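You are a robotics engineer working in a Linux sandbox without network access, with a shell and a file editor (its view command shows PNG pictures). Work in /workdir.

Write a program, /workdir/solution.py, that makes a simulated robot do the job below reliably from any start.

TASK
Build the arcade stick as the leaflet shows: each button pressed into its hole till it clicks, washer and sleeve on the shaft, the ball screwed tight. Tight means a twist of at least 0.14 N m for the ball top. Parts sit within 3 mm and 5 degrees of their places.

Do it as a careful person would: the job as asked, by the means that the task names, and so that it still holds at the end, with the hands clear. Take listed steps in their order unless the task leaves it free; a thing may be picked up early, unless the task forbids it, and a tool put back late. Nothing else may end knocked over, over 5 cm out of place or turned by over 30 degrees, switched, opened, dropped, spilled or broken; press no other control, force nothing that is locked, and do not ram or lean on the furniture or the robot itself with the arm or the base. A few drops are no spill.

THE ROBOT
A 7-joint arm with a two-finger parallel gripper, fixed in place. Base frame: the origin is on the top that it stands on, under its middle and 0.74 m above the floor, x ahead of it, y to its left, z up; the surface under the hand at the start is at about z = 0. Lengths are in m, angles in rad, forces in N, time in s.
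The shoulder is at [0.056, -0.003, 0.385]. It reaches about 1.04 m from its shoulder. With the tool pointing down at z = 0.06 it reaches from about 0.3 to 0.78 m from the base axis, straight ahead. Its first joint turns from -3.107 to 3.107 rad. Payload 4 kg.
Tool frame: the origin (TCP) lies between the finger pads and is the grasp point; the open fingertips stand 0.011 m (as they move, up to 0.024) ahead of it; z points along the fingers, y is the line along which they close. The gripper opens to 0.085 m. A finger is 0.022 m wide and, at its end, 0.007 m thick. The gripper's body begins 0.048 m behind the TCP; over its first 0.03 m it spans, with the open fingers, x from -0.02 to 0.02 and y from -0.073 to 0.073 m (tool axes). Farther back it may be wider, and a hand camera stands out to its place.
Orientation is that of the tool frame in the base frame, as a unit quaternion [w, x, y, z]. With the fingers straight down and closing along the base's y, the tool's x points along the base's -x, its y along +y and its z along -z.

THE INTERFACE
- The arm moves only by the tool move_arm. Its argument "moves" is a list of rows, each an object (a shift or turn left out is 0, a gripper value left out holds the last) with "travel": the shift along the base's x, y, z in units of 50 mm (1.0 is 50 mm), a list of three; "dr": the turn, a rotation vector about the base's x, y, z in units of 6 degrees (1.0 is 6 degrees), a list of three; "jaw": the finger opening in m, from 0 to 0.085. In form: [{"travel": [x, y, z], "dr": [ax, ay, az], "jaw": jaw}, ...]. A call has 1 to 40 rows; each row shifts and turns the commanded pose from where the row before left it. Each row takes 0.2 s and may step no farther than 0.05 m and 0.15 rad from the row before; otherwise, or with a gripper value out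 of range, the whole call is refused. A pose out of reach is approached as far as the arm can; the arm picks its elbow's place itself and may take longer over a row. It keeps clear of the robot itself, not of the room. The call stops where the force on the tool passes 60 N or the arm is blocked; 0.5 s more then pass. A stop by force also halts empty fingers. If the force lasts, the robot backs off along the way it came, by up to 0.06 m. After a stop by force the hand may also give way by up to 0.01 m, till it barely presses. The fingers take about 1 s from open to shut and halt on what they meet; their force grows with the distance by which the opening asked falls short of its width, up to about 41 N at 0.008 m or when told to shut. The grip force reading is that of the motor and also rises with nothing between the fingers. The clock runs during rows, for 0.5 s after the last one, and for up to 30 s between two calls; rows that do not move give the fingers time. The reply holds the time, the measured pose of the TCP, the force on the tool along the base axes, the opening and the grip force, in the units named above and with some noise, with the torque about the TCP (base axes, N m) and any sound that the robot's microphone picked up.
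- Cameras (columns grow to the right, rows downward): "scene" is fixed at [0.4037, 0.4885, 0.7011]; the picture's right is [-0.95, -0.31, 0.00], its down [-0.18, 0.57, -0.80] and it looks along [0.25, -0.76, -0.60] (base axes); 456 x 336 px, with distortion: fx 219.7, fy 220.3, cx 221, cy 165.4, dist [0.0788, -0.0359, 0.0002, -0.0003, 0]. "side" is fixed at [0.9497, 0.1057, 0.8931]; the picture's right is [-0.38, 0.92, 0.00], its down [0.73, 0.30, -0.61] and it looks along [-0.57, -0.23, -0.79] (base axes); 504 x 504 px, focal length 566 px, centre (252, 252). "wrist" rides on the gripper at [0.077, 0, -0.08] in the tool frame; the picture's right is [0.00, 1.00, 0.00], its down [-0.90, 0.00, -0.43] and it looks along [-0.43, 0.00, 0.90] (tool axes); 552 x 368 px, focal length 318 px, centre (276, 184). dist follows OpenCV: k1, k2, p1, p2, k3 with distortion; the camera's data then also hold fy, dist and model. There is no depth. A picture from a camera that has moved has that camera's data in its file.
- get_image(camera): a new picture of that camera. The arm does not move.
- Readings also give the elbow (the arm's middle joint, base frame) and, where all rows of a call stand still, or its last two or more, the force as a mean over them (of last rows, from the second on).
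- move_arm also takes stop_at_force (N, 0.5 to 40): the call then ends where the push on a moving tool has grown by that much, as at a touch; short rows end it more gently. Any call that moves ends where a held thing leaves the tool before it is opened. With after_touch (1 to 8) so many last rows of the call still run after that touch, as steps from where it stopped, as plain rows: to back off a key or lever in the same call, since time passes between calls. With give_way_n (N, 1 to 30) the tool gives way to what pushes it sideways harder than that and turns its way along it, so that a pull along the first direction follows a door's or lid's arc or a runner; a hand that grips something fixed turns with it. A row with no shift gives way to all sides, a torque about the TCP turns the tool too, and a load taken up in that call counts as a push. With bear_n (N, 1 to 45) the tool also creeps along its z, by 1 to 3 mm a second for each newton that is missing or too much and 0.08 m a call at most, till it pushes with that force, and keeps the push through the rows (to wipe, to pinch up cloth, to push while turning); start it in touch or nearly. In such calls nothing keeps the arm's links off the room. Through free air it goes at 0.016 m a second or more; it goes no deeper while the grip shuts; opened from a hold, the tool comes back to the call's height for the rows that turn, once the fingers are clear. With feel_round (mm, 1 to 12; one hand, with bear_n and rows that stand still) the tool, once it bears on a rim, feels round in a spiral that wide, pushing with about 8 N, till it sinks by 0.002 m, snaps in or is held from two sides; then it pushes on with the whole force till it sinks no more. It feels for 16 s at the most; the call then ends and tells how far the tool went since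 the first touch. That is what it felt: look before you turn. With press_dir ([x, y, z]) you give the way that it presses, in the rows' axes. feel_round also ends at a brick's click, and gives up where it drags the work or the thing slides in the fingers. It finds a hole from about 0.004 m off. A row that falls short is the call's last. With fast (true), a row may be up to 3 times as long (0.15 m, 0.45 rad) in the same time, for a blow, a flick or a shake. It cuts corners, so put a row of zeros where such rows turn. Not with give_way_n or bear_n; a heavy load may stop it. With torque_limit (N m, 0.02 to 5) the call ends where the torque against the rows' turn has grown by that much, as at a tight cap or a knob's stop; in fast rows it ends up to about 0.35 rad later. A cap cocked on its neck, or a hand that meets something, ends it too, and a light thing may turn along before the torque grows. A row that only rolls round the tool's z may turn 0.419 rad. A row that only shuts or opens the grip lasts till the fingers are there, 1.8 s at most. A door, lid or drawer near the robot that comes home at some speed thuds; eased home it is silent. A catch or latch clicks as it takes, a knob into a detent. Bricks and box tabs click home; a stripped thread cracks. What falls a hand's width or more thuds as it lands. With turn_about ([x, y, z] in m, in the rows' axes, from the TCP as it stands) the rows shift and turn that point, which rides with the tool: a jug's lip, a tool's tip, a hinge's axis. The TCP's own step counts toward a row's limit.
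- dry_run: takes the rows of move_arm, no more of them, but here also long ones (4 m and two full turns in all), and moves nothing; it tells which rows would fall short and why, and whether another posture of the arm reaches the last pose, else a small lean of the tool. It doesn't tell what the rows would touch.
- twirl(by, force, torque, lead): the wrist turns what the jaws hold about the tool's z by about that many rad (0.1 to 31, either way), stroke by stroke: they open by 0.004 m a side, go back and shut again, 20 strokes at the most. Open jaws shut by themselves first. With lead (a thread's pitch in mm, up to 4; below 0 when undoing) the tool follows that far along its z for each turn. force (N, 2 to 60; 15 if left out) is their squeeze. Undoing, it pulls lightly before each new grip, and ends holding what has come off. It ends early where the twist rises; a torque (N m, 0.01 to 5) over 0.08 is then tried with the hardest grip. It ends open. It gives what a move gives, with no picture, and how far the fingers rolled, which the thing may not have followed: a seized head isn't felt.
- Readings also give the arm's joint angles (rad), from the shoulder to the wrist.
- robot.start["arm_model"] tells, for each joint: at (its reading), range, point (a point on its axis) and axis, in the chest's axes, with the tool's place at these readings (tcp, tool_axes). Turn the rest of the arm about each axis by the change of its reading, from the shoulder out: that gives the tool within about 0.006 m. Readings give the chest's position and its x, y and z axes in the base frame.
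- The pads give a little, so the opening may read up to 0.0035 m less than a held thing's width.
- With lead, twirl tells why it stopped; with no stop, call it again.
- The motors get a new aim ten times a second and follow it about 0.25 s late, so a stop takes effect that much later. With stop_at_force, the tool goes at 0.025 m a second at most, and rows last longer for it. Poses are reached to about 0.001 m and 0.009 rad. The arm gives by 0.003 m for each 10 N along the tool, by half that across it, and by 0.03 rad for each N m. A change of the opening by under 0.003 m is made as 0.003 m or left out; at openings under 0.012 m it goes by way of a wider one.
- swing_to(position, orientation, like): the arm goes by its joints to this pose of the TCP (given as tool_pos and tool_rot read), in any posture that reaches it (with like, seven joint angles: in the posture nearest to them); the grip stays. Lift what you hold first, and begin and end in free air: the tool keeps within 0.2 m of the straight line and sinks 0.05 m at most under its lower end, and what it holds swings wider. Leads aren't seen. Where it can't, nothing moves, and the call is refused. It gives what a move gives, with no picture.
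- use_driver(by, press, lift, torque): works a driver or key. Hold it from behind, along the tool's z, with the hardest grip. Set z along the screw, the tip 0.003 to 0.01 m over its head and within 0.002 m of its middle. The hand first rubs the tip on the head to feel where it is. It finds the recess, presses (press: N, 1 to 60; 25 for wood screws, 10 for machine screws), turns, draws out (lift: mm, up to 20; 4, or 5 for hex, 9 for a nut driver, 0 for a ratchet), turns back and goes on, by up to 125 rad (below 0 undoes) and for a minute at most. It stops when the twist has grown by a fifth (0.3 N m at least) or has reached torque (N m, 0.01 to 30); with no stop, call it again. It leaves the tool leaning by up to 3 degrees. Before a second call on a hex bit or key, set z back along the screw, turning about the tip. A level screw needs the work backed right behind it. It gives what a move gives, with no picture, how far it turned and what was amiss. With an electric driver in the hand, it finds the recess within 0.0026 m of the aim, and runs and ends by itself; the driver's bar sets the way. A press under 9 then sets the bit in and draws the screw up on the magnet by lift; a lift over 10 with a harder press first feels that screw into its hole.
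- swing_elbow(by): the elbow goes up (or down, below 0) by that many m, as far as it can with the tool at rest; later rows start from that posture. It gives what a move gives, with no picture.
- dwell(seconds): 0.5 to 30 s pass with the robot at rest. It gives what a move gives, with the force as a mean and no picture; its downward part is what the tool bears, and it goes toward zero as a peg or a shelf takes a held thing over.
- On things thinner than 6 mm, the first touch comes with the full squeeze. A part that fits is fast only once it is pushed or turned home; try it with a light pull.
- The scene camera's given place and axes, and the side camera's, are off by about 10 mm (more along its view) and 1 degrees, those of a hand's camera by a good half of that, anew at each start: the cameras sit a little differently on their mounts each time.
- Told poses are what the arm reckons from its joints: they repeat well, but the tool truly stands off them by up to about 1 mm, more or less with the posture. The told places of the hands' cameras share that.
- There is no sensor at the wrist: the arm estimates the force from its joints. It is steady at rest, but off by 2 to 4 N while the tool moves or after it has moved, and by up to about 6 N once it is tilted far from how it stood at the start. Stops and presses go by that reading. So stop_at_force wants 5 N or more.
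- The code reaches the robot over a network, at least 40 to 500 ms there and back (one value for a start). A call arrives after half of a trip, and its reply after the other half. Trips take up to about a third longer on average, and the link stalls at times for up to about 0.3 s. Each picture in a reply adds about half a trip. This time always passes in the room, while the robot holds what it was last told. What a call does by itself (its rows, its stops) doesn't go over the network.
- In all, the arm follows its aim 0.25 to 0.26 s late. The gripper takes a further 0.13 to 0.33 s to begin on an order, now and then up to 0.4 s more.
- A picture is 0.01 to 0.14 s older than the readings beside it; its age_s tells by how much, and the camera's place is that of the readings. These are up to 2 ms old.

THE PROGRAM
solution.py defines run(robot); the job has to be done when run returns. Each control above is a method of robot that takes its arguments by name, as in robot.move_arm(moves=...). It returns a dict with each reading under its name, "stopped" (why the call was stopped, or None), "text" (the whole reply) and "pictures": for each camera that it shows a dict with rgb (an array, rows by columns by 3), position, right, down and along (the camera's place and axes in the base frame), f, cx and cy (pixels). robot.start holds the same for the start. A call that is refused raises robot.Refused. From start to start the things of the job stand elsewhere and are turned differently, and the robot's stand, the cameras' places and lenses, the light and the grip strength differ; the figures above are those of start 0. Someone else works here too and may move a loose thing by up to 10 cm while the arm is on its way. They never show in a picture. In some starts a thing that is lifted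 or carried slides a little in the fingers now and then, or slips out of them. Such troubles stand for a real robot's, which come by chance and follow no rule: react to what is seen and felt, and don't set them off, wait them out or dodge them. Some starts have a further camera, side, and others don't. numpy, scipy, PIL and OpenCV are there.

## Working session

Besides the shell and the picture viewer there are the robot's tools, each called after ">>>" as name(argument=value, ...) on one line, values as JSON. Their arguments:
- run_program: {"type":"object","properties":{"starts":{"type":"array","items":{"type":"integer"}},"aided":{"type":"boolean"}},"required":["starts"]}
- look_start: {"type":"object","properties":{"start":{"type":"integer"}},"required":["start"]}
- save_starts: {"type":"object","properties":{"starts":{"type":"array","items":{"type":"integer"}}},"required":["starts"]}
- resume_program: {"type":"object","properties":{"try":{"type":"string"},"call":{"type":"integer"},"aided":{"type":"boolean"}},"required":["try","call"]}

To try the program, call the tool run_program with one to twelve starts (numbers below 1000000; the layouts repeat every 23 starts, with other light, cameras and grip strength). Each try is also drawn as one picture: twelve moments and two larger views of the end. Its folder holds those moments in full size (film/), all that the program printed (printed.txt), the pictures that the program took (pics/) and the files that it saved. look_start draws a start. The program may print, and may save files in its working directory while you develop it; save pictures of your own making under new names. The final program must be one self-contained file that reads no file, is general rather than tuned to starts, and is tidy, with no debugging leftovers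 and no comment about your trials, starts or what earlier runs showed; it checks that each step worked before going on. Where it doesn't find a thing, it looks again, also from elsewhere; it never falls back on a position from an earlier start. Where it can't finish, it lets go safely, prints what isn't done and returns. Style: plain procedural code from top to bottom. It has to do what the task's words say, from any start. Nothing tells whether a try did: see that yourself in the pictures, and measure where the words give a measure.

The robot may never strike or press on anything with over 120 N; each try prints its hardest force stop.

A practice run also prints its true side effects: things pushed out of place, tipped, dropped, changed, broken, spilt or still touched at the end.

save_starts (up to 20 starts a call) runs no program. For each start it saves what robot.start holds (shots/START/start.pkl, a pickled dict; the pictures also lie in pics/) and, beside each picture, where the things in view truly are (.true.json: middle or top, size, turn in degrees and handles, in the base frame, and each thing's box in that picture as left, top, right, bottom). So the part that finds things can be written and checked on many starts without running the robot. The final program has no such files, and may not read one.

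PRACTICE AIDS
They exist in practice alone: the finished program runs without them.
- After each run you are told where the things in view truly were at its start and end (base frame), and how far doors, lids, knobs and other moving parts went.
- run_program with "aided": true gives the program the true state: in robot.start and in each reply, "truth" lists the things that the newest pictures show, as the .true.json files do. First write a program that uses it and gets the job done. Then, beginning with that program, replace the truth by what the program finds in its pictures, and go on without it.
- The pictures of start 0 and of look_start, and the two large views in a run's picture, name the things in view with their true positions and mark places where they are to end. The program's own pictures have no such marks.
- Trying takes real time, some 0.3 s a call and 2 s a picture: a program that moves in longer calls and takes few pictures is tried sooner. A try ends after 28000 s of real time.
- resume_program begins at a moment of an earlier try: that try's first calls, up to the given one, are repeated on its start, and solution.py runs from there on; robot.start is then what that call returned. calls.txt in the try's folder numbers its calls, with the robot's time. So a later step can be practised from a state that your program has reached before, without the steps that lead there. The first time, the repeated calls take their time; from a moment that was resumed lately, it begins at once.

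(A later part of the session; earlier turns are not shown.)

```bash
cd /workdir && python3 -c "
import pickle,json,numpy as np
for s in range(23):
    d=pickle.load(open(f'shots/{s}/start.pkl','rb'))
    print('==',s,d['tool_pos'],d['tool_rot'],d['joint angles'],d['chest position'])
    for c,p in d['pictures'].items(): print('  ',c,p['position'],p['along'],p['f'],p['rgb'].shape,p.get('model'),p.get('dist'))
    t=json.load(open(f'shots/{s}/pics/000_scene.true.json'))
    print('   ',' | '.join(f\"{x['name'].replace(' arcade button','').replace('arcade stick ','')} {x['centre']} {x.get('yaw') if 'stick' in x['name'] else ''} {x.get('tilt') or ''}\" for x in t['things']))
"
```

```text
== 0 [0.3602, -0.4198, 0.3043] [0.0, 0.0, 1.0, 0.0] [-0.908, 0.571, 0.073, 1.41, -0.042, 1.162, -2.155] [-0.0, 0.0, 0.3846]
   scene [0.4037 0.4885 0.7011] [ 0.2487 -0.7633 -0.5963] 219.7 (336, 456, 3) radial [ 0.0788 -0.0359  0.0002 -0.0003  0.    ]
   wrist [ 0.2846 -0.4203  0.3845] [ 4.300e-01 -2.000e-04 -9.028e-01] 318.5 (368, 552, 3) None None
   side [0.9497 0.1057 0.8931] [-0.5655 -0.2327 -0.7912] 566.4 (504, 504, 3) None None
    case [0.375, -0.205, 0.047] 180.0  | dust washer [0.599, -0.204, 0.016]   | shaft sleeve [0.448, -0.341, 0.012]   | red [0.466, -0.046, 0.014]   | yellow [0.581, -0.05, 0.014]   | green [0.346, -0.049, 0.014]   | blue [0.177, -0.249, 0.014]   | blue [0.139, -0.121, 0.014]   | green [0.747, -0.295, 0.014]   | yellow [0.354, -0.353, 0.014]   | red [0.122, -0.385, 0.014]   | small [0.142, -0.449, 0.014]   | ball top [0.658, -0.065, 0.016]   | leaflet [0.408, -0.5, 0.133] -179.0  | black lotion pump [0.033, -0.265, 0.111]   | black lotion top [0.033, -0.27, 0.053]  
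== 1 [0.5287, 0.0646, 0.2929] [-0.001, -0.001, 1.0, 0.0] [-0.475, 0.747, -1.08, 1.562, 0.682, 1.253, 2.426] [0.0001, 0.0001, 0.3848]
   scene [0.0589 0.6396 0.7037] [ 0.5909 -0.6875 -0.4221] 196.0 (336, 456, 3) radial [ 0.0788 -0.0359  0.0002 -0.0003  0.    ]
   wrist [0.4526 0.0655 0.3733] [ 4.286e-01  8.000e-04 -9.035e-01] 318.5 (368, 552, 3) None None
   side [0.7981 1.1898 0.9373] [-0.2691 -0.7195 -0.6403] 660.9 (504, 504, 3) None None
    case [0.541, 0.192, 0.047] -133.0  | dust washer [0.767, 0.369, 0.016]   | shaft sleeve [0.592, 0.401, 0.012]   | red [0.366, 0.08, 0.014]   | yellow [0.671, 0.386, 0.014]   | green [0.546, -0.008, 0.014]   | blue [0.481, -0.05, 0.014]   | blue [0.394, 0.303, 0.014]   | green [0.617, 0.461, 0.014]   | yellow [0.3, 0.245, 0.014]   | red [0.399, -0.03, 0.014]   | small [0.428, 0.039, 0.014]   | ball top [0.819, 0.236, 0.016]   | black lotion pump [0.352, -0.093, 0.111]   | leaflet [0.749, -0.036, 0.133] -135.0  | black lotion top [0.356, -0.097, 0.053]  
== 2 [0.4825, 0.0101, 0.3499] [-0.001, 0.001, 1.0, 0.0] [-0.709, 0.59, -1.175, 1.625, 0.56, 1.311, 2.583] [-0.0002, -0.0001, 0.3849]
   scene [ 0.2301 -0.4975  0.6991] [ 0.668   0.1608 -0.7266] 184.9 (336, 456, 3) radial [ 0.0788 -0.0359  0.0002 -0.0003  0.    ]
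   wrist [0.4048 0.0103 0.4303] [ 4.281e-01 -4.000e-04 -9.038e-01] 318.5 (368, 552, 3) None None
   side [1.2115 0.2261 1.1951] [-0.5394 -0.3299 -0.7747] 692.4 (504, 504, 3) None None
    case [0.525, -0.255, 0.047] -180.0  | dust washer [0.74, -0.357, 0.016]   | shaft sleeve [0.677, -0.024, 0.012]   | red [0.532, -0.061, 0.014]   | yellow [0.754, -0.198, 0.014]   | green [0.482, -0.419, 0.014]   | blue [0.234, -0.393, 0.014]   | blue [0.445, -0.008, 0.014]   | green [0.718, -0.266, 0.014]   | yellow [0.312, -0.18, 0.014]   | red [0.612, -0.091, 0.014]   | small [0.324, -0.401, 0.014]   | ball top [0.841, -0.41, 0.016]  
== 3 [0.4628, -0.2842, 0.3394] [0.0, 0.0, 1.0, 0.001] [-0.387, 0.497, 0.367, 1.442, -0.185, 1.236, -2.368] [-0.0001, -0.0002, 0.3848]
   scene [0.2235 0.6359 0.5462] [ 0.2302 -0.9382 -0.2586] 234.8 (336, 456, 3) radial [ 0.0788 -0.0359  0.0002 -0.0003  0.    ]
   wrist [ 0.3864 -0.2831  0.4196] [ 0.4312 -0.001  -0.9023] 318.5 (368, 552, 3) None None
   side [0.8897 0.2695 0.7712] [-0.4941 -0.4886 -0.7192] 542.2 (504, 504, 3) None None
    case [0.429, -0.269, 0.047] -178.0  | dust washer [0.651, -0.234, 0.016]   | shaft sleeve [0.709, -0.387, 0.012]   | red [0.607, -0.117, 0.014]   | yellow [0.616, -0.004, 0.014]   | green [0.317, -0.03, 0.014]   | blue [0.474, -0.102, 0.014]   | blue [0.222, -0.251, 0.014]   | green [0.737, -0.159, 0.014]   | yellow [0.146, -0.246, 0.014]   | red [0.292, -0.088, 0.014]   | small [0.209, -0.397, 0.014]   | ball top [0.623, -0.401, 0.016]   | leaflet [0.478, -0.55, 0.133] 178.0  | washer rest [0.651, -0.234, 0.007]   | black lotion pump [0.083, -0.315, 0.111]  
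== 4 [0.5369, 0.0825, 0.2875] [-0.001, 0.0, 1.0, 0.001] [-0.37, 0.712, -0.935, 1.534, 0.597, 1.203, 2.473] [0.0001, 0.0, 0.3849]
   scene [0.0599 0.5004 0.6987] [ 0.6546  0.0311 -0.7554] 211.2 (336, 456, 3) radial [ 0.0788 -0.0359  0.0002 -0.0003  0.    ]
   wrist [0.4597 0.0816 0.3678] [ 0.4279  0.0018 -0.9038] 318.5 (368, 552, 3) None None
   side [0.9813 1.3301 0.8551] [-0.3366 -0.7565 -0.5608] 683.3 (504, 504, 3) None None
    case [0.622, 0.262, 0.047] -135.0  | dust washer [0.765, 0.467, 0.016]   | shaft sleeve [0.555, 0.427, 0.012]   | red [0.456, 0.149, 0.014]   | yellow [0.615, 0.513, 0.014]   | green [0.452, 0.057, 0.014]   | blue [0.65, 0.09, 0.014]   | blue [0.701, 0.131, 0.014]   | green [0.929, 0.432, 0.014]   | yellow [0.399, 0.337, 0.014]   | red [0.511, 0.028, 0.014]   | small [0.598, 0.043, 0.014]   | ball top [0.498, 0.401, 0.016]   | black lotion pump [0.423, -0.022, 0.111]   | black lotion top [0.426, -0.026, 0.053]   | red mist button [0.393, -0.06, 0.111]  
== 5 [0.5075, -0.1949, 0.2901] [0.0, 0.0, 1.0, -0.001] [-0.065, 0.56, 0.552, 1.555, -0.314, 1.115, -2.454] [0.0002, 0.0001, 0.3848]
   scene [ 0.2276 -0.4966  0.5374] [ 0.5012  0.2232 -0.836 ] 187.3 (336, 456, 3) radial [ 0.0788 -0.0359  0.0002 -0.0003  0.    ]
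   wrist [ 0.4296 -0.1943  0.3703] [ 0.4295 -0.0012 -0.9031] 318.5 (368, 552, 3) None None
   side [0.8729 0.2968 0.8126] [-0.4683 -0.4835 -0.7396] 531.7 (504, 504, 3) None None
    case [0.425, -0.255, 0.047] 180.0  | dust washer [0.656, -0.294, 0.016]   | shaft sleeve [0.554, -0.382, 0.012]   | red [0.487, -0.069, 0.014]   | yellow [0.635, -0.085, 0.014]   | green [0.344, -0.093, 0.014]   | blue [0.408, -0.391, 0.014]   | blue [0.205, -0.312, 0.014]   | green [0.702, -0.38, 0.014]   | yellow [0.227, -0.171, 0.014]   | red [0.155, -0.402, 0.014]   | small [0.222, -0.392, 0.014]   | ball top [0.63, -0.214, 0.016]   | washer rest [0.656, -0.294, 0.007]   | leaflet [0.481, -0.534, 0.133] -178.0 
== 6 [0.5303, -0.1223, 0.3299] [0.001, -0.001, 1.0, 0.0] [0.264, 0.576, 0.859, 1.499, -0.449, 1.271, -2.492] [-0.0002, -0.0001, 0.3848]
   scene [0.2291 0.4925 0.5406] [ 0.6019 -0.4961 -0.6257] 193.9 (336, 456, 3) radial [ 0.0788 -0.0359  0.0002 -0.0003  0.    ]
   wrist [ 0.4539 -0.1238  0.4104] [ 0.4313  0.0015 -0.9022] 318.5 (368, 552, 3) None None
   side [0.5224 1.0514 0.6888] [-0.0165 -0.8195 -0.5728] 480.0 (504, 504, 3) None None
    case [0.617, 0.259, 0.047] -136.0  | dust washer [0.862, 0.41, 0.016]   | shaft sleeve [0.825, 0.358, 0.012]   | red [0.333, 0.184, 0.014]   | yellow [0.777, 0.476, 0.014]   | green [0.563, 0.04, 0.014]   | blue [0.392, 0.121, 0.014]   | blue [0.64, 0.071, 0.014]   | green [0.442, 0.288, 0.014]   | yellow [0.578, -0.065, 0.014]   | red [0.459, 0.134, 0.014]   | small [0.38, 0.316, 0.014]   | ball top [0.484, 0.399, 0.016]   | black lotion pump [0.423, -0.022, 0.111]   | red mist button [0.393, -0.06, 0.111]   | teal mist button [0.359, -0.094, 0.111]  
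== 7 [0.4086, -0.3505, 0.3668] [0.0, -0.001, 1.0, 0.0] [-0.585, 0.476, 0.332, 1.377, -0.155, 1.312, -2.218] [0.0, -0.0001, 0.3847]
   scene [ 0.3991 -0.4979  0.6951] [-0.0603  0.1367 -0.9888] 194.0 (336, 456, 3) radial [ 0.0788 -0.0359  0.0002 -0.0003  0.    ]
   wrist [ 0.3301 -0.351   0.4469] [ 4.304e-01 -2.000e-04 -9.027e-01] 318.5 (368, 552, 3) None None
   side [ 0.9954 -0.542   0.6651] [-0.7948  0.1456 -0.5891] 483.7 (504, 504, 3) None None
    case [0.2, -0.479, 0.047] 135.0  | dust washer [0.269, -0.727, 0.016]   | shaft sleeve [0.036, -0.528, 0.012]   | red [0.338, -0.381, 0.014]   | yellow [0.455, -0.629, 0.014]   | green [0.037, -0.34, 0.014]   | blue [0.13, -0.221, 0.014]   | blue [0.258, -0.295, 0.014]   | green [0.394, -0.751, 0.014]   | yellow [0.194, -0.256, 0.014]   | red [0.064, -0.278, 0.014]   | small [-0.047, -0.465, 0.014]   | ball top [0.375, -0.607, 0.016]  
== 8 [0.1876, -0.4036, 0.3627] [0.0, 0.0, 1.0, 0.0] [-1.208, 0.312, 0.08, 1.627, -0.026, 1.203, -1.848] [-0.0001, -0.0002, 0.3848]
   scene [ 0.3972 -0.4966  0.6956] [-0.1843  0.2241 -0.957 ] 226.7 (336, 456, 3) radial [ 0.0788 -0.0359  0.0002 -0.0003  0.    ]
   wrist [ 0.1101 -0.4024  0.4429] [ 4.304e-01 -9.000e-04 -9.026e-01] 318.5 (368, 552, 3) None None
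   side [0.9467 0.2347 0.7684] [-0.5673 -0.4673 -0.6781] 548.5 (504, 504, 3) None None
    case [0.472, -0.166, 0.047] -96.0  | dust washer [0.698, -0.311, 0.016]   | shaft sleeve [0.781, -0.274, 0.012]   | red [0.316, -0.16, 0.014]   | yellow [0.704, -0.096, 0.014]   | green [0.246, -0.166, 0.014]   | blue [0.273, -0.331, 0.014]   | blue [0.209, -0.302, 0.014]   | green [0.641, -0.212, 0.014]   | yellow [0.227, -0.435, 0.014]   | red [0.416, -0.36, 0.014]   | small [0.313, -0.386, 0.014]   | ball top [0.507, -0.394, 0.016]   | black lotion pump [0.133, -0.315, 0.111]   | red mist button [0.085, -0.32, 0.111]   | black lotion top [0.133, -0.32, 0.053]  
== 9 [0.1947, -0.4428, 0.3067] [0.0, 0.0, 1.0, 0.0] [-1.26, 0.454, 0.026, 1.604, -0.012, 1.084, -1.852] [-0.0001, 0.0, 0.385]
   scene [0.3957 0.6364 0.7052] [-0.2852 -0.9027 -0.3221] 202.8 (336, 456, 3) radial [ 0.0788 -0.0359  0.0002 -0.0003  0.    ]
   wrist [ 0.1194 -0.4425  0.387 ] [ 4.297e-01 -2.000e-04 -9.029e-01] 318.5 (368, 552, 3) None None
   side [1.1688 0.0927 0.6668] [-0.7261 -0.3465 -0.5938] 519.0 (504, 504, 3) None None
    case [0.511, -0.267, 0.047] -93.0  | dust washer [0.748, -0.284, 0.016]   | shaft sleeve [0.35, -0.17, 0.012]   | red [0.211, -0.197, 0.014]   | yellow [0.742, -0.102, 0.014]   | green [0.434, -0.031, 0.014]   | blue [0.362, -0.389, 0.014]   | blue [0.243, -0.352, 0.014]   | green [0.796, -0.407, 0.014]   | yellow [0.297, -0.185, 0.014]   | red [0.275, -0.263, 0.014]   | small [0.326, -0.332, 0.014]   | ball top [0.73, -0.191, 0.016]   | black lotion pump [0.133, -0.315, 0.111]   | red mist button [0.085, -0.32, 0.111]   | black lotion top [0.133, -0.32, 0.053]  
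== 10 [0.492, 0.1147, 0.297] [0.0, 0.0, 1.0, -0.001] [-0.265, 0.567, -0.81, 1.653, 0.449, 1.117, 2.473] [0.0001, 0.0001, 0.3849]
   scene [ 0.0577 -0.494   0.6985] [ 0.5104  0.396  -0.7634] 228.7 (336, 456, 3) radial [ 0.0788 -0.0359  0.0002 -0.0003  0.    ]
   wrist [0.4151 0.1136 0.3773] [ 4.303e-01 -1.000e-04 -9.027e-01] 318.5 (368, 552, 3) None None
   side [1.1037 0.3145 0.7332] [-0.6093 -0.4908 -0.6228] 497.3 (504, 504, 3) None None
    case [0.525, -0.255, 0.047] 180.0  | dust washer [0.758, -0.273, 0.016]   | shaft sleeve [0.605, -0.121, 0.012]   | red [0.313, -0.137, 0.014]   | yellow [0.767, -0.387, 0.014]   | green [0.323, -0.28, 0.014]   | blue [0.423, -0.41, 0.014]   | blue [0.288, -0.209, 0.014]   | green [0.878, -0.284, 0.014]   | yellow [0.414, -0.073, 0.014]   | red [0.367, -0.012, 0.014]   | small [0.223, -0.403, 0.014]   | ball top [0.503, -0.026, 0.016]  
== 11 [0.489, -0.3223, 0.3024] [-0.002, -0.001, 1.0, -0.001] [-0.457, 0.63, 0.332, 1.335, -0.202, 1.213, -2.339] [-0.0001, 0.0, 0.3847]
   scene [0.2235 0.6359 0.546 ] [ 0.2299 -0.9358 -0.2672] 219.8 (336, 456, 3) radial [ 0.0788 -0.0359  0.0002 -0.0003  0.    ]
   wrist [ 0.4115 -0.3213  0.3829] [ 4.278e-01  7.000e-04 -9.039e-01] 318.5 (368, 552, 3) None None
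   side [1.2518 0.2254 1.1176] [-0.5794 -0.2902 -0.7616] 679.3 (504, 504, 3) None None
    case [0.51, -0.263, 0.047] 178.0  | dust washer [0.784, -0.3, 0.016]   | shaft sleeve [0.809, -0.412, 0.012]   | red [0.273, -0.233, 0.014]   | yellow [0.648, -0.083, 0.014]   | green [0.325, -0.31, 0.014]   | blue [0.286, -0.103, 0.014]   | blue [0.201, -0.165, 0.014]   | green [0.777, -0.156, 0.014]   | yellow [0.372, -0.069, 0.014]   | red [0.255, -0.342, 0.014]   | small [0.279, -0.428, 0.014]   | ball top [0.571, -0.089, 0.016]   | leaflet [0.547, -0.554, 0.133] -179.0  | black lotion pump [0.183, -0.315, 0.111]   | black lotion top [0.183, -0.32, 0.053]  
== 12 [0.4301, -0.298, 0.3104] [-0.001, -0.002, 1.0, -0.001] [-0.534, 0.478, 0.22, 1.555, -0.11, 1.121, -2.361] [0.0002, -0.0002, 0.3848]
   scene [ 0.0522 -0.4897  0.6992] [ 0.1425  0.6841 -0.7153] 194.4 (336, 456, 3) radial [ 0.0788 -0.0359  0.0002 -0.0003  0.    ]
   wrist [ 0.3526 -0.2992  0.3905] [ 4.281e-01 -8.000e-04 -9.037e-01] 318.5 (368, 552, 3) None None
   side [1.1381 0.5615 0.8378] [-0.5902 -0.5902 -0.5508] 692.4 (504, 504, 3) None None
    case [0.446, -0.249, 0.047] 179.0  | dust washer [0.637, -0.297, 0.016]   | shaft sleeve [0.575, -0.099, 0.012]   | red [0.398, -0.089, 0.014]   | yellow [0.709, -0.297, 0.014]   | green [0.165, -0.017, 0.014]   | blue [0.335, -0.085, 0.014]   | blue [0.154, -0.093, 0.014]   | green [0.39, -0.397, 0.014]   | yellow [0.171, -0.384, 0.014]   | red [0.188, -0.178, 0.014]   | small [0.249, -0.224, 0.014]   | ball top [0.699, -0.179, 0.016]   | leaflet [0.425, -0.539, 0.133] 180.0  | washer rest [0.637, -0.297, 0.007]   | black lotion pump [0.083, -0.315, 0.111]  
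== 13 [0.5267, -0.1346, 0.2915] [0.001, 0.0, 1.0, 0.0] [0.187, 0.597, 0.759, 1.567, -0.436, 1.154, -2.475] [-0.0, -0.0, 0.3847]
   scene [ 0.4011 -0.4906  0.5383] [ 0.0751  0.6217 -0.7796] 207.9 (336, 456, 3) radial [ 0.0788 -0.0359  0.0002 -0.0003  0.    ]
   wrist [ 0.4502 -0.134   0.3714] [ 4.319e-01 -7.000e-04 -9.019e-01] 318.5 (368, 552, 3) None None
   side [ 1.1892 -0.0243  0.725 ] [-0.7275 -0.1393 -0.6718] 509.8 (504, 504, 3) None None
    case [0.539, -0.247, 0.047] 178.0  | dust washer [0.776, -0.374, 0.016]   | shaft sleeve [0.732, -0.21, 0.012]   | red [0.465, -0.077, 0.014]   | yellow [0.683, -0.399, 0.014]   | green [0.33, -0.128, 0.014]   | blue [0.45, -0.398, 0.014]   | blue [0.252, -0.386, 0.014]   | green [0.564, -0.026, 0.014]   | yellow [0.325, -0.21, 0.014]   | red [0.661, -0.081, 0.014]   | small [0.245, -0.244, 0.014]   | ball top [0.655, -0.012, 0.016]   | black lotion pump [0.183, -0.315, 0.111]   | teal cover [0.2, -0.22, 0.014]   | black lotion top [0.183, -0.32, 0.053]  
== 14 [0.4675, -0.2764, 0.3571] [0.0, 0.0, 1.0, 0.001] [-0.372, 0.483, 0.363, 1.405, -0.175, 1.286, -2.395] [-0.0002, -0.0, 0.3847]
   scene [0.0546 0.4883 0.5417] [ 0.3052 -0.7732 -0.5559] 225.8 (336, 456, 3) radial [ 0.0788 -0.0359  0.0002 -0.0003  0.    ]
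   wrist [ 0.3897 -0.2758  0.4375] [ 4.312e-01  8.000e-04 -9.022e-01] 318.5 (368, 552, 3) None None
   side [ 0.4189 -0.7252  0.6216] [-0.0409  0.808  -0.5878] 641.8 (504, 504, 3) None None
    case [0.381, -0.001, 0.047] -50.0  | dust washer [0.178, 0.12, 0.016]   | shaft sleeve [0.526, 0.06, 0.012]   | red [0.532, -0.227, 0.014]   | yellow [0.263, 0.161, 0.014]   | green [0.301, -0.268, 0.014]   | blue [0.592, -0.061, 0.014]   | blue [0.359, -0.204, 0.014]   | green [0.175, -0.06, 0.014]   | yellow [0.545, -0.154, 0.014]   | red [0.235, -0.136, 0.014]   | small [0.605, -0.182, 0.014]   | ball top [0.211, 0.249, 0.016]   | black lotion pump [0.659, -0.214, 0.111]   | red mist button [0.696, -0.244, 0.111]   | black lotion top [0.662, -0.21, 0.053]  
== 15 [0.534, 0.0972, 0.3684] [-0.001, -0.001, 1.0, 0.0] [-0.325, 0.611, -0.927, 1.381, 0.485, 1.388, 2.543] [-0.0001, 0.0, 0.3848]
   scene [0.0507 0.4892 0.6996] [ 0.0445 -0.7173 -0.6954] 188.7 (336, 456, 3) radial [ 0.0788 -0.0359  0.0002 -0.0003  0.    ]
   wrist [0.4563 0.0967 0.4474] [ 4.300e-01 -5.000e-04 -9.029e-01] 318.5 (368, 552, 3) None None
   side [1.0489 0.4571 0.6724] [-0.5763 -0.6015 -0.5532] 553.8 (504, 504, 3) None None
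    case [0.475, -0.205, 0.047] 180.0  | dust washer [0.703, -0.24, 0.016]   | shaft sleeve [0.832, -0.231, 0.012]   | red [0.519, 0.006, 0.014]   | yellow [0.576, -0.348, 0.014]   | green [0.387, 0.025, 0.014]   | blue [0.206, -0.357, 0.014]   | blue [0.4, -0.034, 0.014]   | green [0.75, -0.121, 0.014]   | yellow [0.255, -0.296, 0.014]   | red [0.289, -0.183, 0.014]   | small [0.233, -0.229, 0.014]   | ball top [0.676, 0.012, 0.016]  
== 16 [0.2318, -0.4061, 0.3167] [0.0, 0.0, 1.0, 0.0] [-1.127, 0.396, 0.065, 1.66, -0.028, 1.086, -1.941] [0.0, -0.0001, 0.3848]
   scene [ 0.3956 -0.4967  0.696 ] [-0.2926  0.2144 -0.9319] 195.0 (336, 456, 3) radial [ 0.0788 -0.0359  0.0002 -0.0003  0.    ]
   wrist [ 0.1535 -0.4071  0.3971] [ 0.4307 -0.     -0.9025] 318.5 (368, 552, 3) None None
   side [0.8982 0.2083 0.8075] [-0.5147 -0.3925 -0.7623] 502.3 (504, 504, 3) None None
    case [0.475, -0.255, 0.047] 180.0  | dust washer [0.662, -0.219, 0.016]   | shaft sleeve [0.78, -0.105, 0.012]   | red [0.454, -0.091, 0.014]   | yellow [0.781, -0.203, 0.014]   | green [0.231, -0.37, 0.014]   | blue [0.379, -0.406, 0.014]   | blue [0.293, -0.389, 0.014]   | green [0.68, -0.344, 0.014]   | yellow [0.353, -0.085, 0.014]   | red [0.227, -0.265, 0.014]   | small [0.176, -0.143, 0.014]   | ball top [0.524, -0.089, 0.016]   | black lotion pump [0.133, -0.315, 0.111]   | red mist button [0.085, -0.32, 0.111]   | black lotion top [0.133, -0.32, 0.053]  
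== 17 [0.4505, 0.0914, 0.3716] [0.0, 0.0, 1.0, 0.0] [-0.368, 0.363, -0.819, 1.653, 0.278, 1.246, 2.634] [0.0, -0.0, 0.3849]
   scene [0.2258 0.6368 0.5455] [ 0.3822 -0.8736 -0.3013] 234.5 (336, 456, 3) radial [ 0.0788 -0.0359  0.0002 -0.0003  0.    ]
   wrist [0.3739 0.0909 0.4516] [ 4.311e-01  3.000e-04 -9.023e-01] 318.5 (368, 552, 3) None None
   side [1.4286 0.4414 0.8169] [-0.7644 -0.3853 -0.5169] 692.4 (504, 504, 3) None None
    case [0.416, -0.224, 0.047] 179.0  | dust washer [0.642, -0.264, 0.016]   | shaft sleeve [0.583, -0.041, 0.012]   | red [0.401, -0.032, 0.014]   | yellow [0.643, -0.347, 0.014]   | green [0.315, -0.358, 0.014]   | blue [0.202, -0.26, 0.014]   | blue [0.197, -0.199, 0.014]   | green [0.743, -0.256, 0.014]   | yellow [0.328, 0.023, 0.014]   | red [0.29, -0.063, 0.014]   | small [0.164, -0.423, 0.014]   | ball top [0.715, -0.125, 0.016]  
== 18 [0.5097, -0.1884, 0.3064] [0.0, 0.0, 1.0, 0.0] [0.024, 0.564, 0.681, 1.531, -0.374, 1.18, -2.417] [-0.0001, -0.0001, 0.3846]
   scene [ 0.2272 -0.4947  0.5378] [ 0.4769  0.3498 -0.8064] 186.8 (336, 456, 3) radial [ 0.0788 -0.0359  0.0002 -0.0003  0.    ]
   wrist [ 0.4337 -0.1894  0.3869] [ 4.295e-01  7.000e-04 -9.030e-01] 318.5 (368, 552, 3) None None
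   side [1.4694 0.2626 0.8142] [-0.7712 -0.3181 -0.5515] 692.4 (504, 504, 3) None None
    case [0.476, -0.111, 0.047] -92.0  | dust washer [0.637, -0.292, 0.016]   | shaft sleeve [0.41, -0.357, 0.012]   | red [0.285, -0.074, 0.014]   | yellow [0.668, -0.366, 0.014]   | green [0.355, -0.302, 0.014]   | blue [0.287, -0.377, 0.014]   | blue [0.282, -0.187, 0.014]   | green [0.793, -0.158, 0.014]   | yellow [0.539, -0.309, 0.014]   | red [0.579, -0.382, 0.014]   | small [0.19, -0.401, 0.014]   | ball top [0.651, -0.193, 0.016]   | washer rest [0.637, -0.292, 0.007]   | black lotion pump [0.183, -0.315, 0.111]   | leaflet [0.5, -0.544, 0.133] 177.0 
== 19 [0.3833, -0.2176, 0.2985] [-0.001, 0.001, 1.0, 0.0] [-0.307, 0.321, 0.374, 1.864, -0.138, 0.983, -2.402] [-0.0002, -0.0, 0.3847]
   scene [ 0.2213 -0.4943  0.6961] [ 0.085   0.3807 -0.9208] 214.3 (336, 456, 3) radial [ 0.0788 -0.0359  0.0002 -0.0003  0.    ]
   wrist [ 0.3074 -0.2166  0.379 ] [ 4.275e-01  5.000e-04 -9.040e-01] 318.5 (368, 552, 3) None None
   side [ 1.1754 -0.0368  0.6394] [-0.7718 -0.217  -0.5977] 655.1 (504, 504, 3) None None
    case [0.485, -0.25, 0.047] -179.0  | dust washer [0.681, -0.366, 0.016]   | shaft sleeve [0.713, -0.295, 0.012]   | red [0.297, -0.41, 0.014]   | yellow [0.787, -0.351, 0.014]   | green [0.22, -0.436, 0.014]   | blue [0.47, -0.396, 0.014]   | blue [0.355, -0.045, 0.014]   | green [0.695, -0.247, 0.014]   | yellow [0.248, -0.307, 0.014]   | red [0.259, -0.186, 0.014]   | small [0.462, -0.098, 0.014]   | ball top [0.69, -0.118, 0.016]   | black lotion pump [0.133, -0.315, 0.111]   | black lotion top [0.133, -0.32, 0.053]   | teal cover [0.15, -0.22, 0.014]  
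== 20 [0.262, 0.4827, 0.2764] [0.0, -0.002, 1.0, 0.0] [1.11, 0.621, -0.103, 1.421, 0.066, 1.103, 1.922] [-0.0, 0.0001, 0.3849]
   scene [ 0.2219 -0.4883  0.7007] [ 0.1209  0.7768 -0.618 ] 235.3 (336, 456, 3) radial [ 0.0788 -0.0359  0.0002 -0.0003  0.    ]
   wrist [0.186  0.4816 0.3564] [ 0.4298  0.0023 -0.9029] 318.5 (368, 552, 3) None None
   side [0.9138 0.8785 0.6024] [-0.457  -0.7006 -0.5479] 470.6 (504, 504, 3) None None
    case [0.477, 0.232, 0.047] -41.0  | dust washer [0.698, 0.312, 0.016]   | shaft sleeve [0.631, 0.41, 0.012]   | red [0.362, 0.021, 0.014]   | yellow [0.79, 0.212, 0.014]   | green [0.35, 0.112, 0.014]   | blue [0.431, 0.006, 0.014]   | blue [0.243, 0.27, 0.014]   | green [0.567, 0.015, 0.014]   | yellow [0.662, 0.146, 0.014]   | red [0.54, -0.087, 0.014]   | small [0.511, -0.028, 0.014]   | ball top [0.74, 0.413, 0.016]  
== 21 [0.4281, -0.2717, 0.3249] [0.0, 0.0, 1.0, 0.0] [-0.426, 0.429, 0.311, 1.595, -0.141, 1.14, -2.372] [-0.0, -0.0001, 0.3847]
   scene [ 0.0571 -0.4928  0.6988] [ 0.4689  0.474  -0.7453] 207.7 (336, 456, 3) radial [ 0.0788 -0.0359  0.0002 -0.0003  0.    ]
   wrist [ 0.3525 -0.2723  0.4049] [ 4.302e-01 -8.000e-04 -9.028e-01] 318.5 (368, 552, 3) None None
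   side [ 1.0944 -0.0939  0.7729] [-0.5967 -0.1795 -0.7821] 541.4 (504, 504, 3) None None
    case [0.535, -0.249, 0.047] -179.0  | dust washer [0.738, -0.353, 0.016]   | shaft sleeve [0.85, -0.332, 0.012]   | red [0.333, -0.246, 0.014]   | yellow [0.832, -0.22, 0.014]   | green [0.65, -0.391, 0.014]   | blue [0.246, -0.278, 0.014]   | blue [0.376, -0.015, 0.014]   | green [0.718, -0.08, 0.014]   | yellow [0.334, -0.377, 0.014]   | red [0.349, -0.105, 0.014]   | small [0.39, -0.455, 0.014]   | ball top [0.664, -0.094, 0.016]   | black lotion pump [0.183, -0.315, 0.111]   | black lotion top [0.183, -0.32, 0.053]   | red mist button [0.135, -0.32, 0.111]  
== 22 [0.4332, -0.3557, 0.3109] [0.0, 0.0, 1.0, 0.0] [-0.698, 0.562, 0.108, 1.401, -0.061, 1.18, -2.328] [-0.0, 0.0, 0.3848]
   scene [0.399  0.4858 0.5451] [-0.0648 -0.9417 -0.3301] 199.2 (336, 456, 3) radial [ 0.0788 -0.0359  0.0002 -0.0003  0.    ]
   wrist [ 0.3556 -0.3542  0.3914] [ 4.295e-01 -1.000e-04 -9.031e-01] 318.5 (368, 552, 3) None None
   side [1.4425 0.3069 0.9507] [-0.6906 -0.3186 -0.6493] 692.4 (504, 504, 3) None None
    case [0.518, -0.255, 0.047] -178.0  | dust washer [0.718, -0.358, 0.016]   | shaft sleeve [0.635, -0.407, 0.012]   | red [0.457, -0.022, 0.014]   | yellow [0.734, -0.222, 0.014]   | green [0.286, -0.261, 0.014]   | blue [0.259, -0.401, 0.014]   | blue [0.531, -0.112, 0.014]   | green [0.88, -0.187, 0.014]   | yellow [0.355, -0.091, 0.014]   | red [0.229, -0.164, 0.014]   | small [0.41, -0.112, 0.014]   | ball top [0.7, -0.112, 0.016]   | leaflet [0.523, -0.543, 0.133] 178.0  | black lotion pump [0.183, -0.315, 0.111]   | black lotion top [0.183, -0.32, 0.053]  
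```

```bash
cd /workdir && mkdir -p view && python3 -c "
import pickle,json,numpy as np,cv2
for cam in ['scene','side','wrist']:
  for g in range(4):
    ims=[]
    for s in range(g*6,g*6+6):
        can=np.zeros((500,660,3),np.uint8)
        if s<23:
            d=pickle.load(open(f'shots/{s}/start.pkl','rb'))
            if cam in d['pictures']:
                im=d['pictures'][cam]['rgb'][:,:,::-1]
                k=min(500/im.shape[0],660/im.shape[1])
                im=cv2.resize(im,None,fx=k,fy=k,interpolation=cv2.INTER_CUBIC)[:500,:660]
                can[:im.shape[0],:im.shape[1]]=im
            cv2.putText(can,str(s),(5,25),0,0.8,(0,255,255),2)
        ims.append(can)
    cv2.imwrite(f'view/{cam}{g}.png',np.vstack([np.hstack(ims[:3]),np.hstack(ims[3:])]))
"
```

```text
(no output)
```

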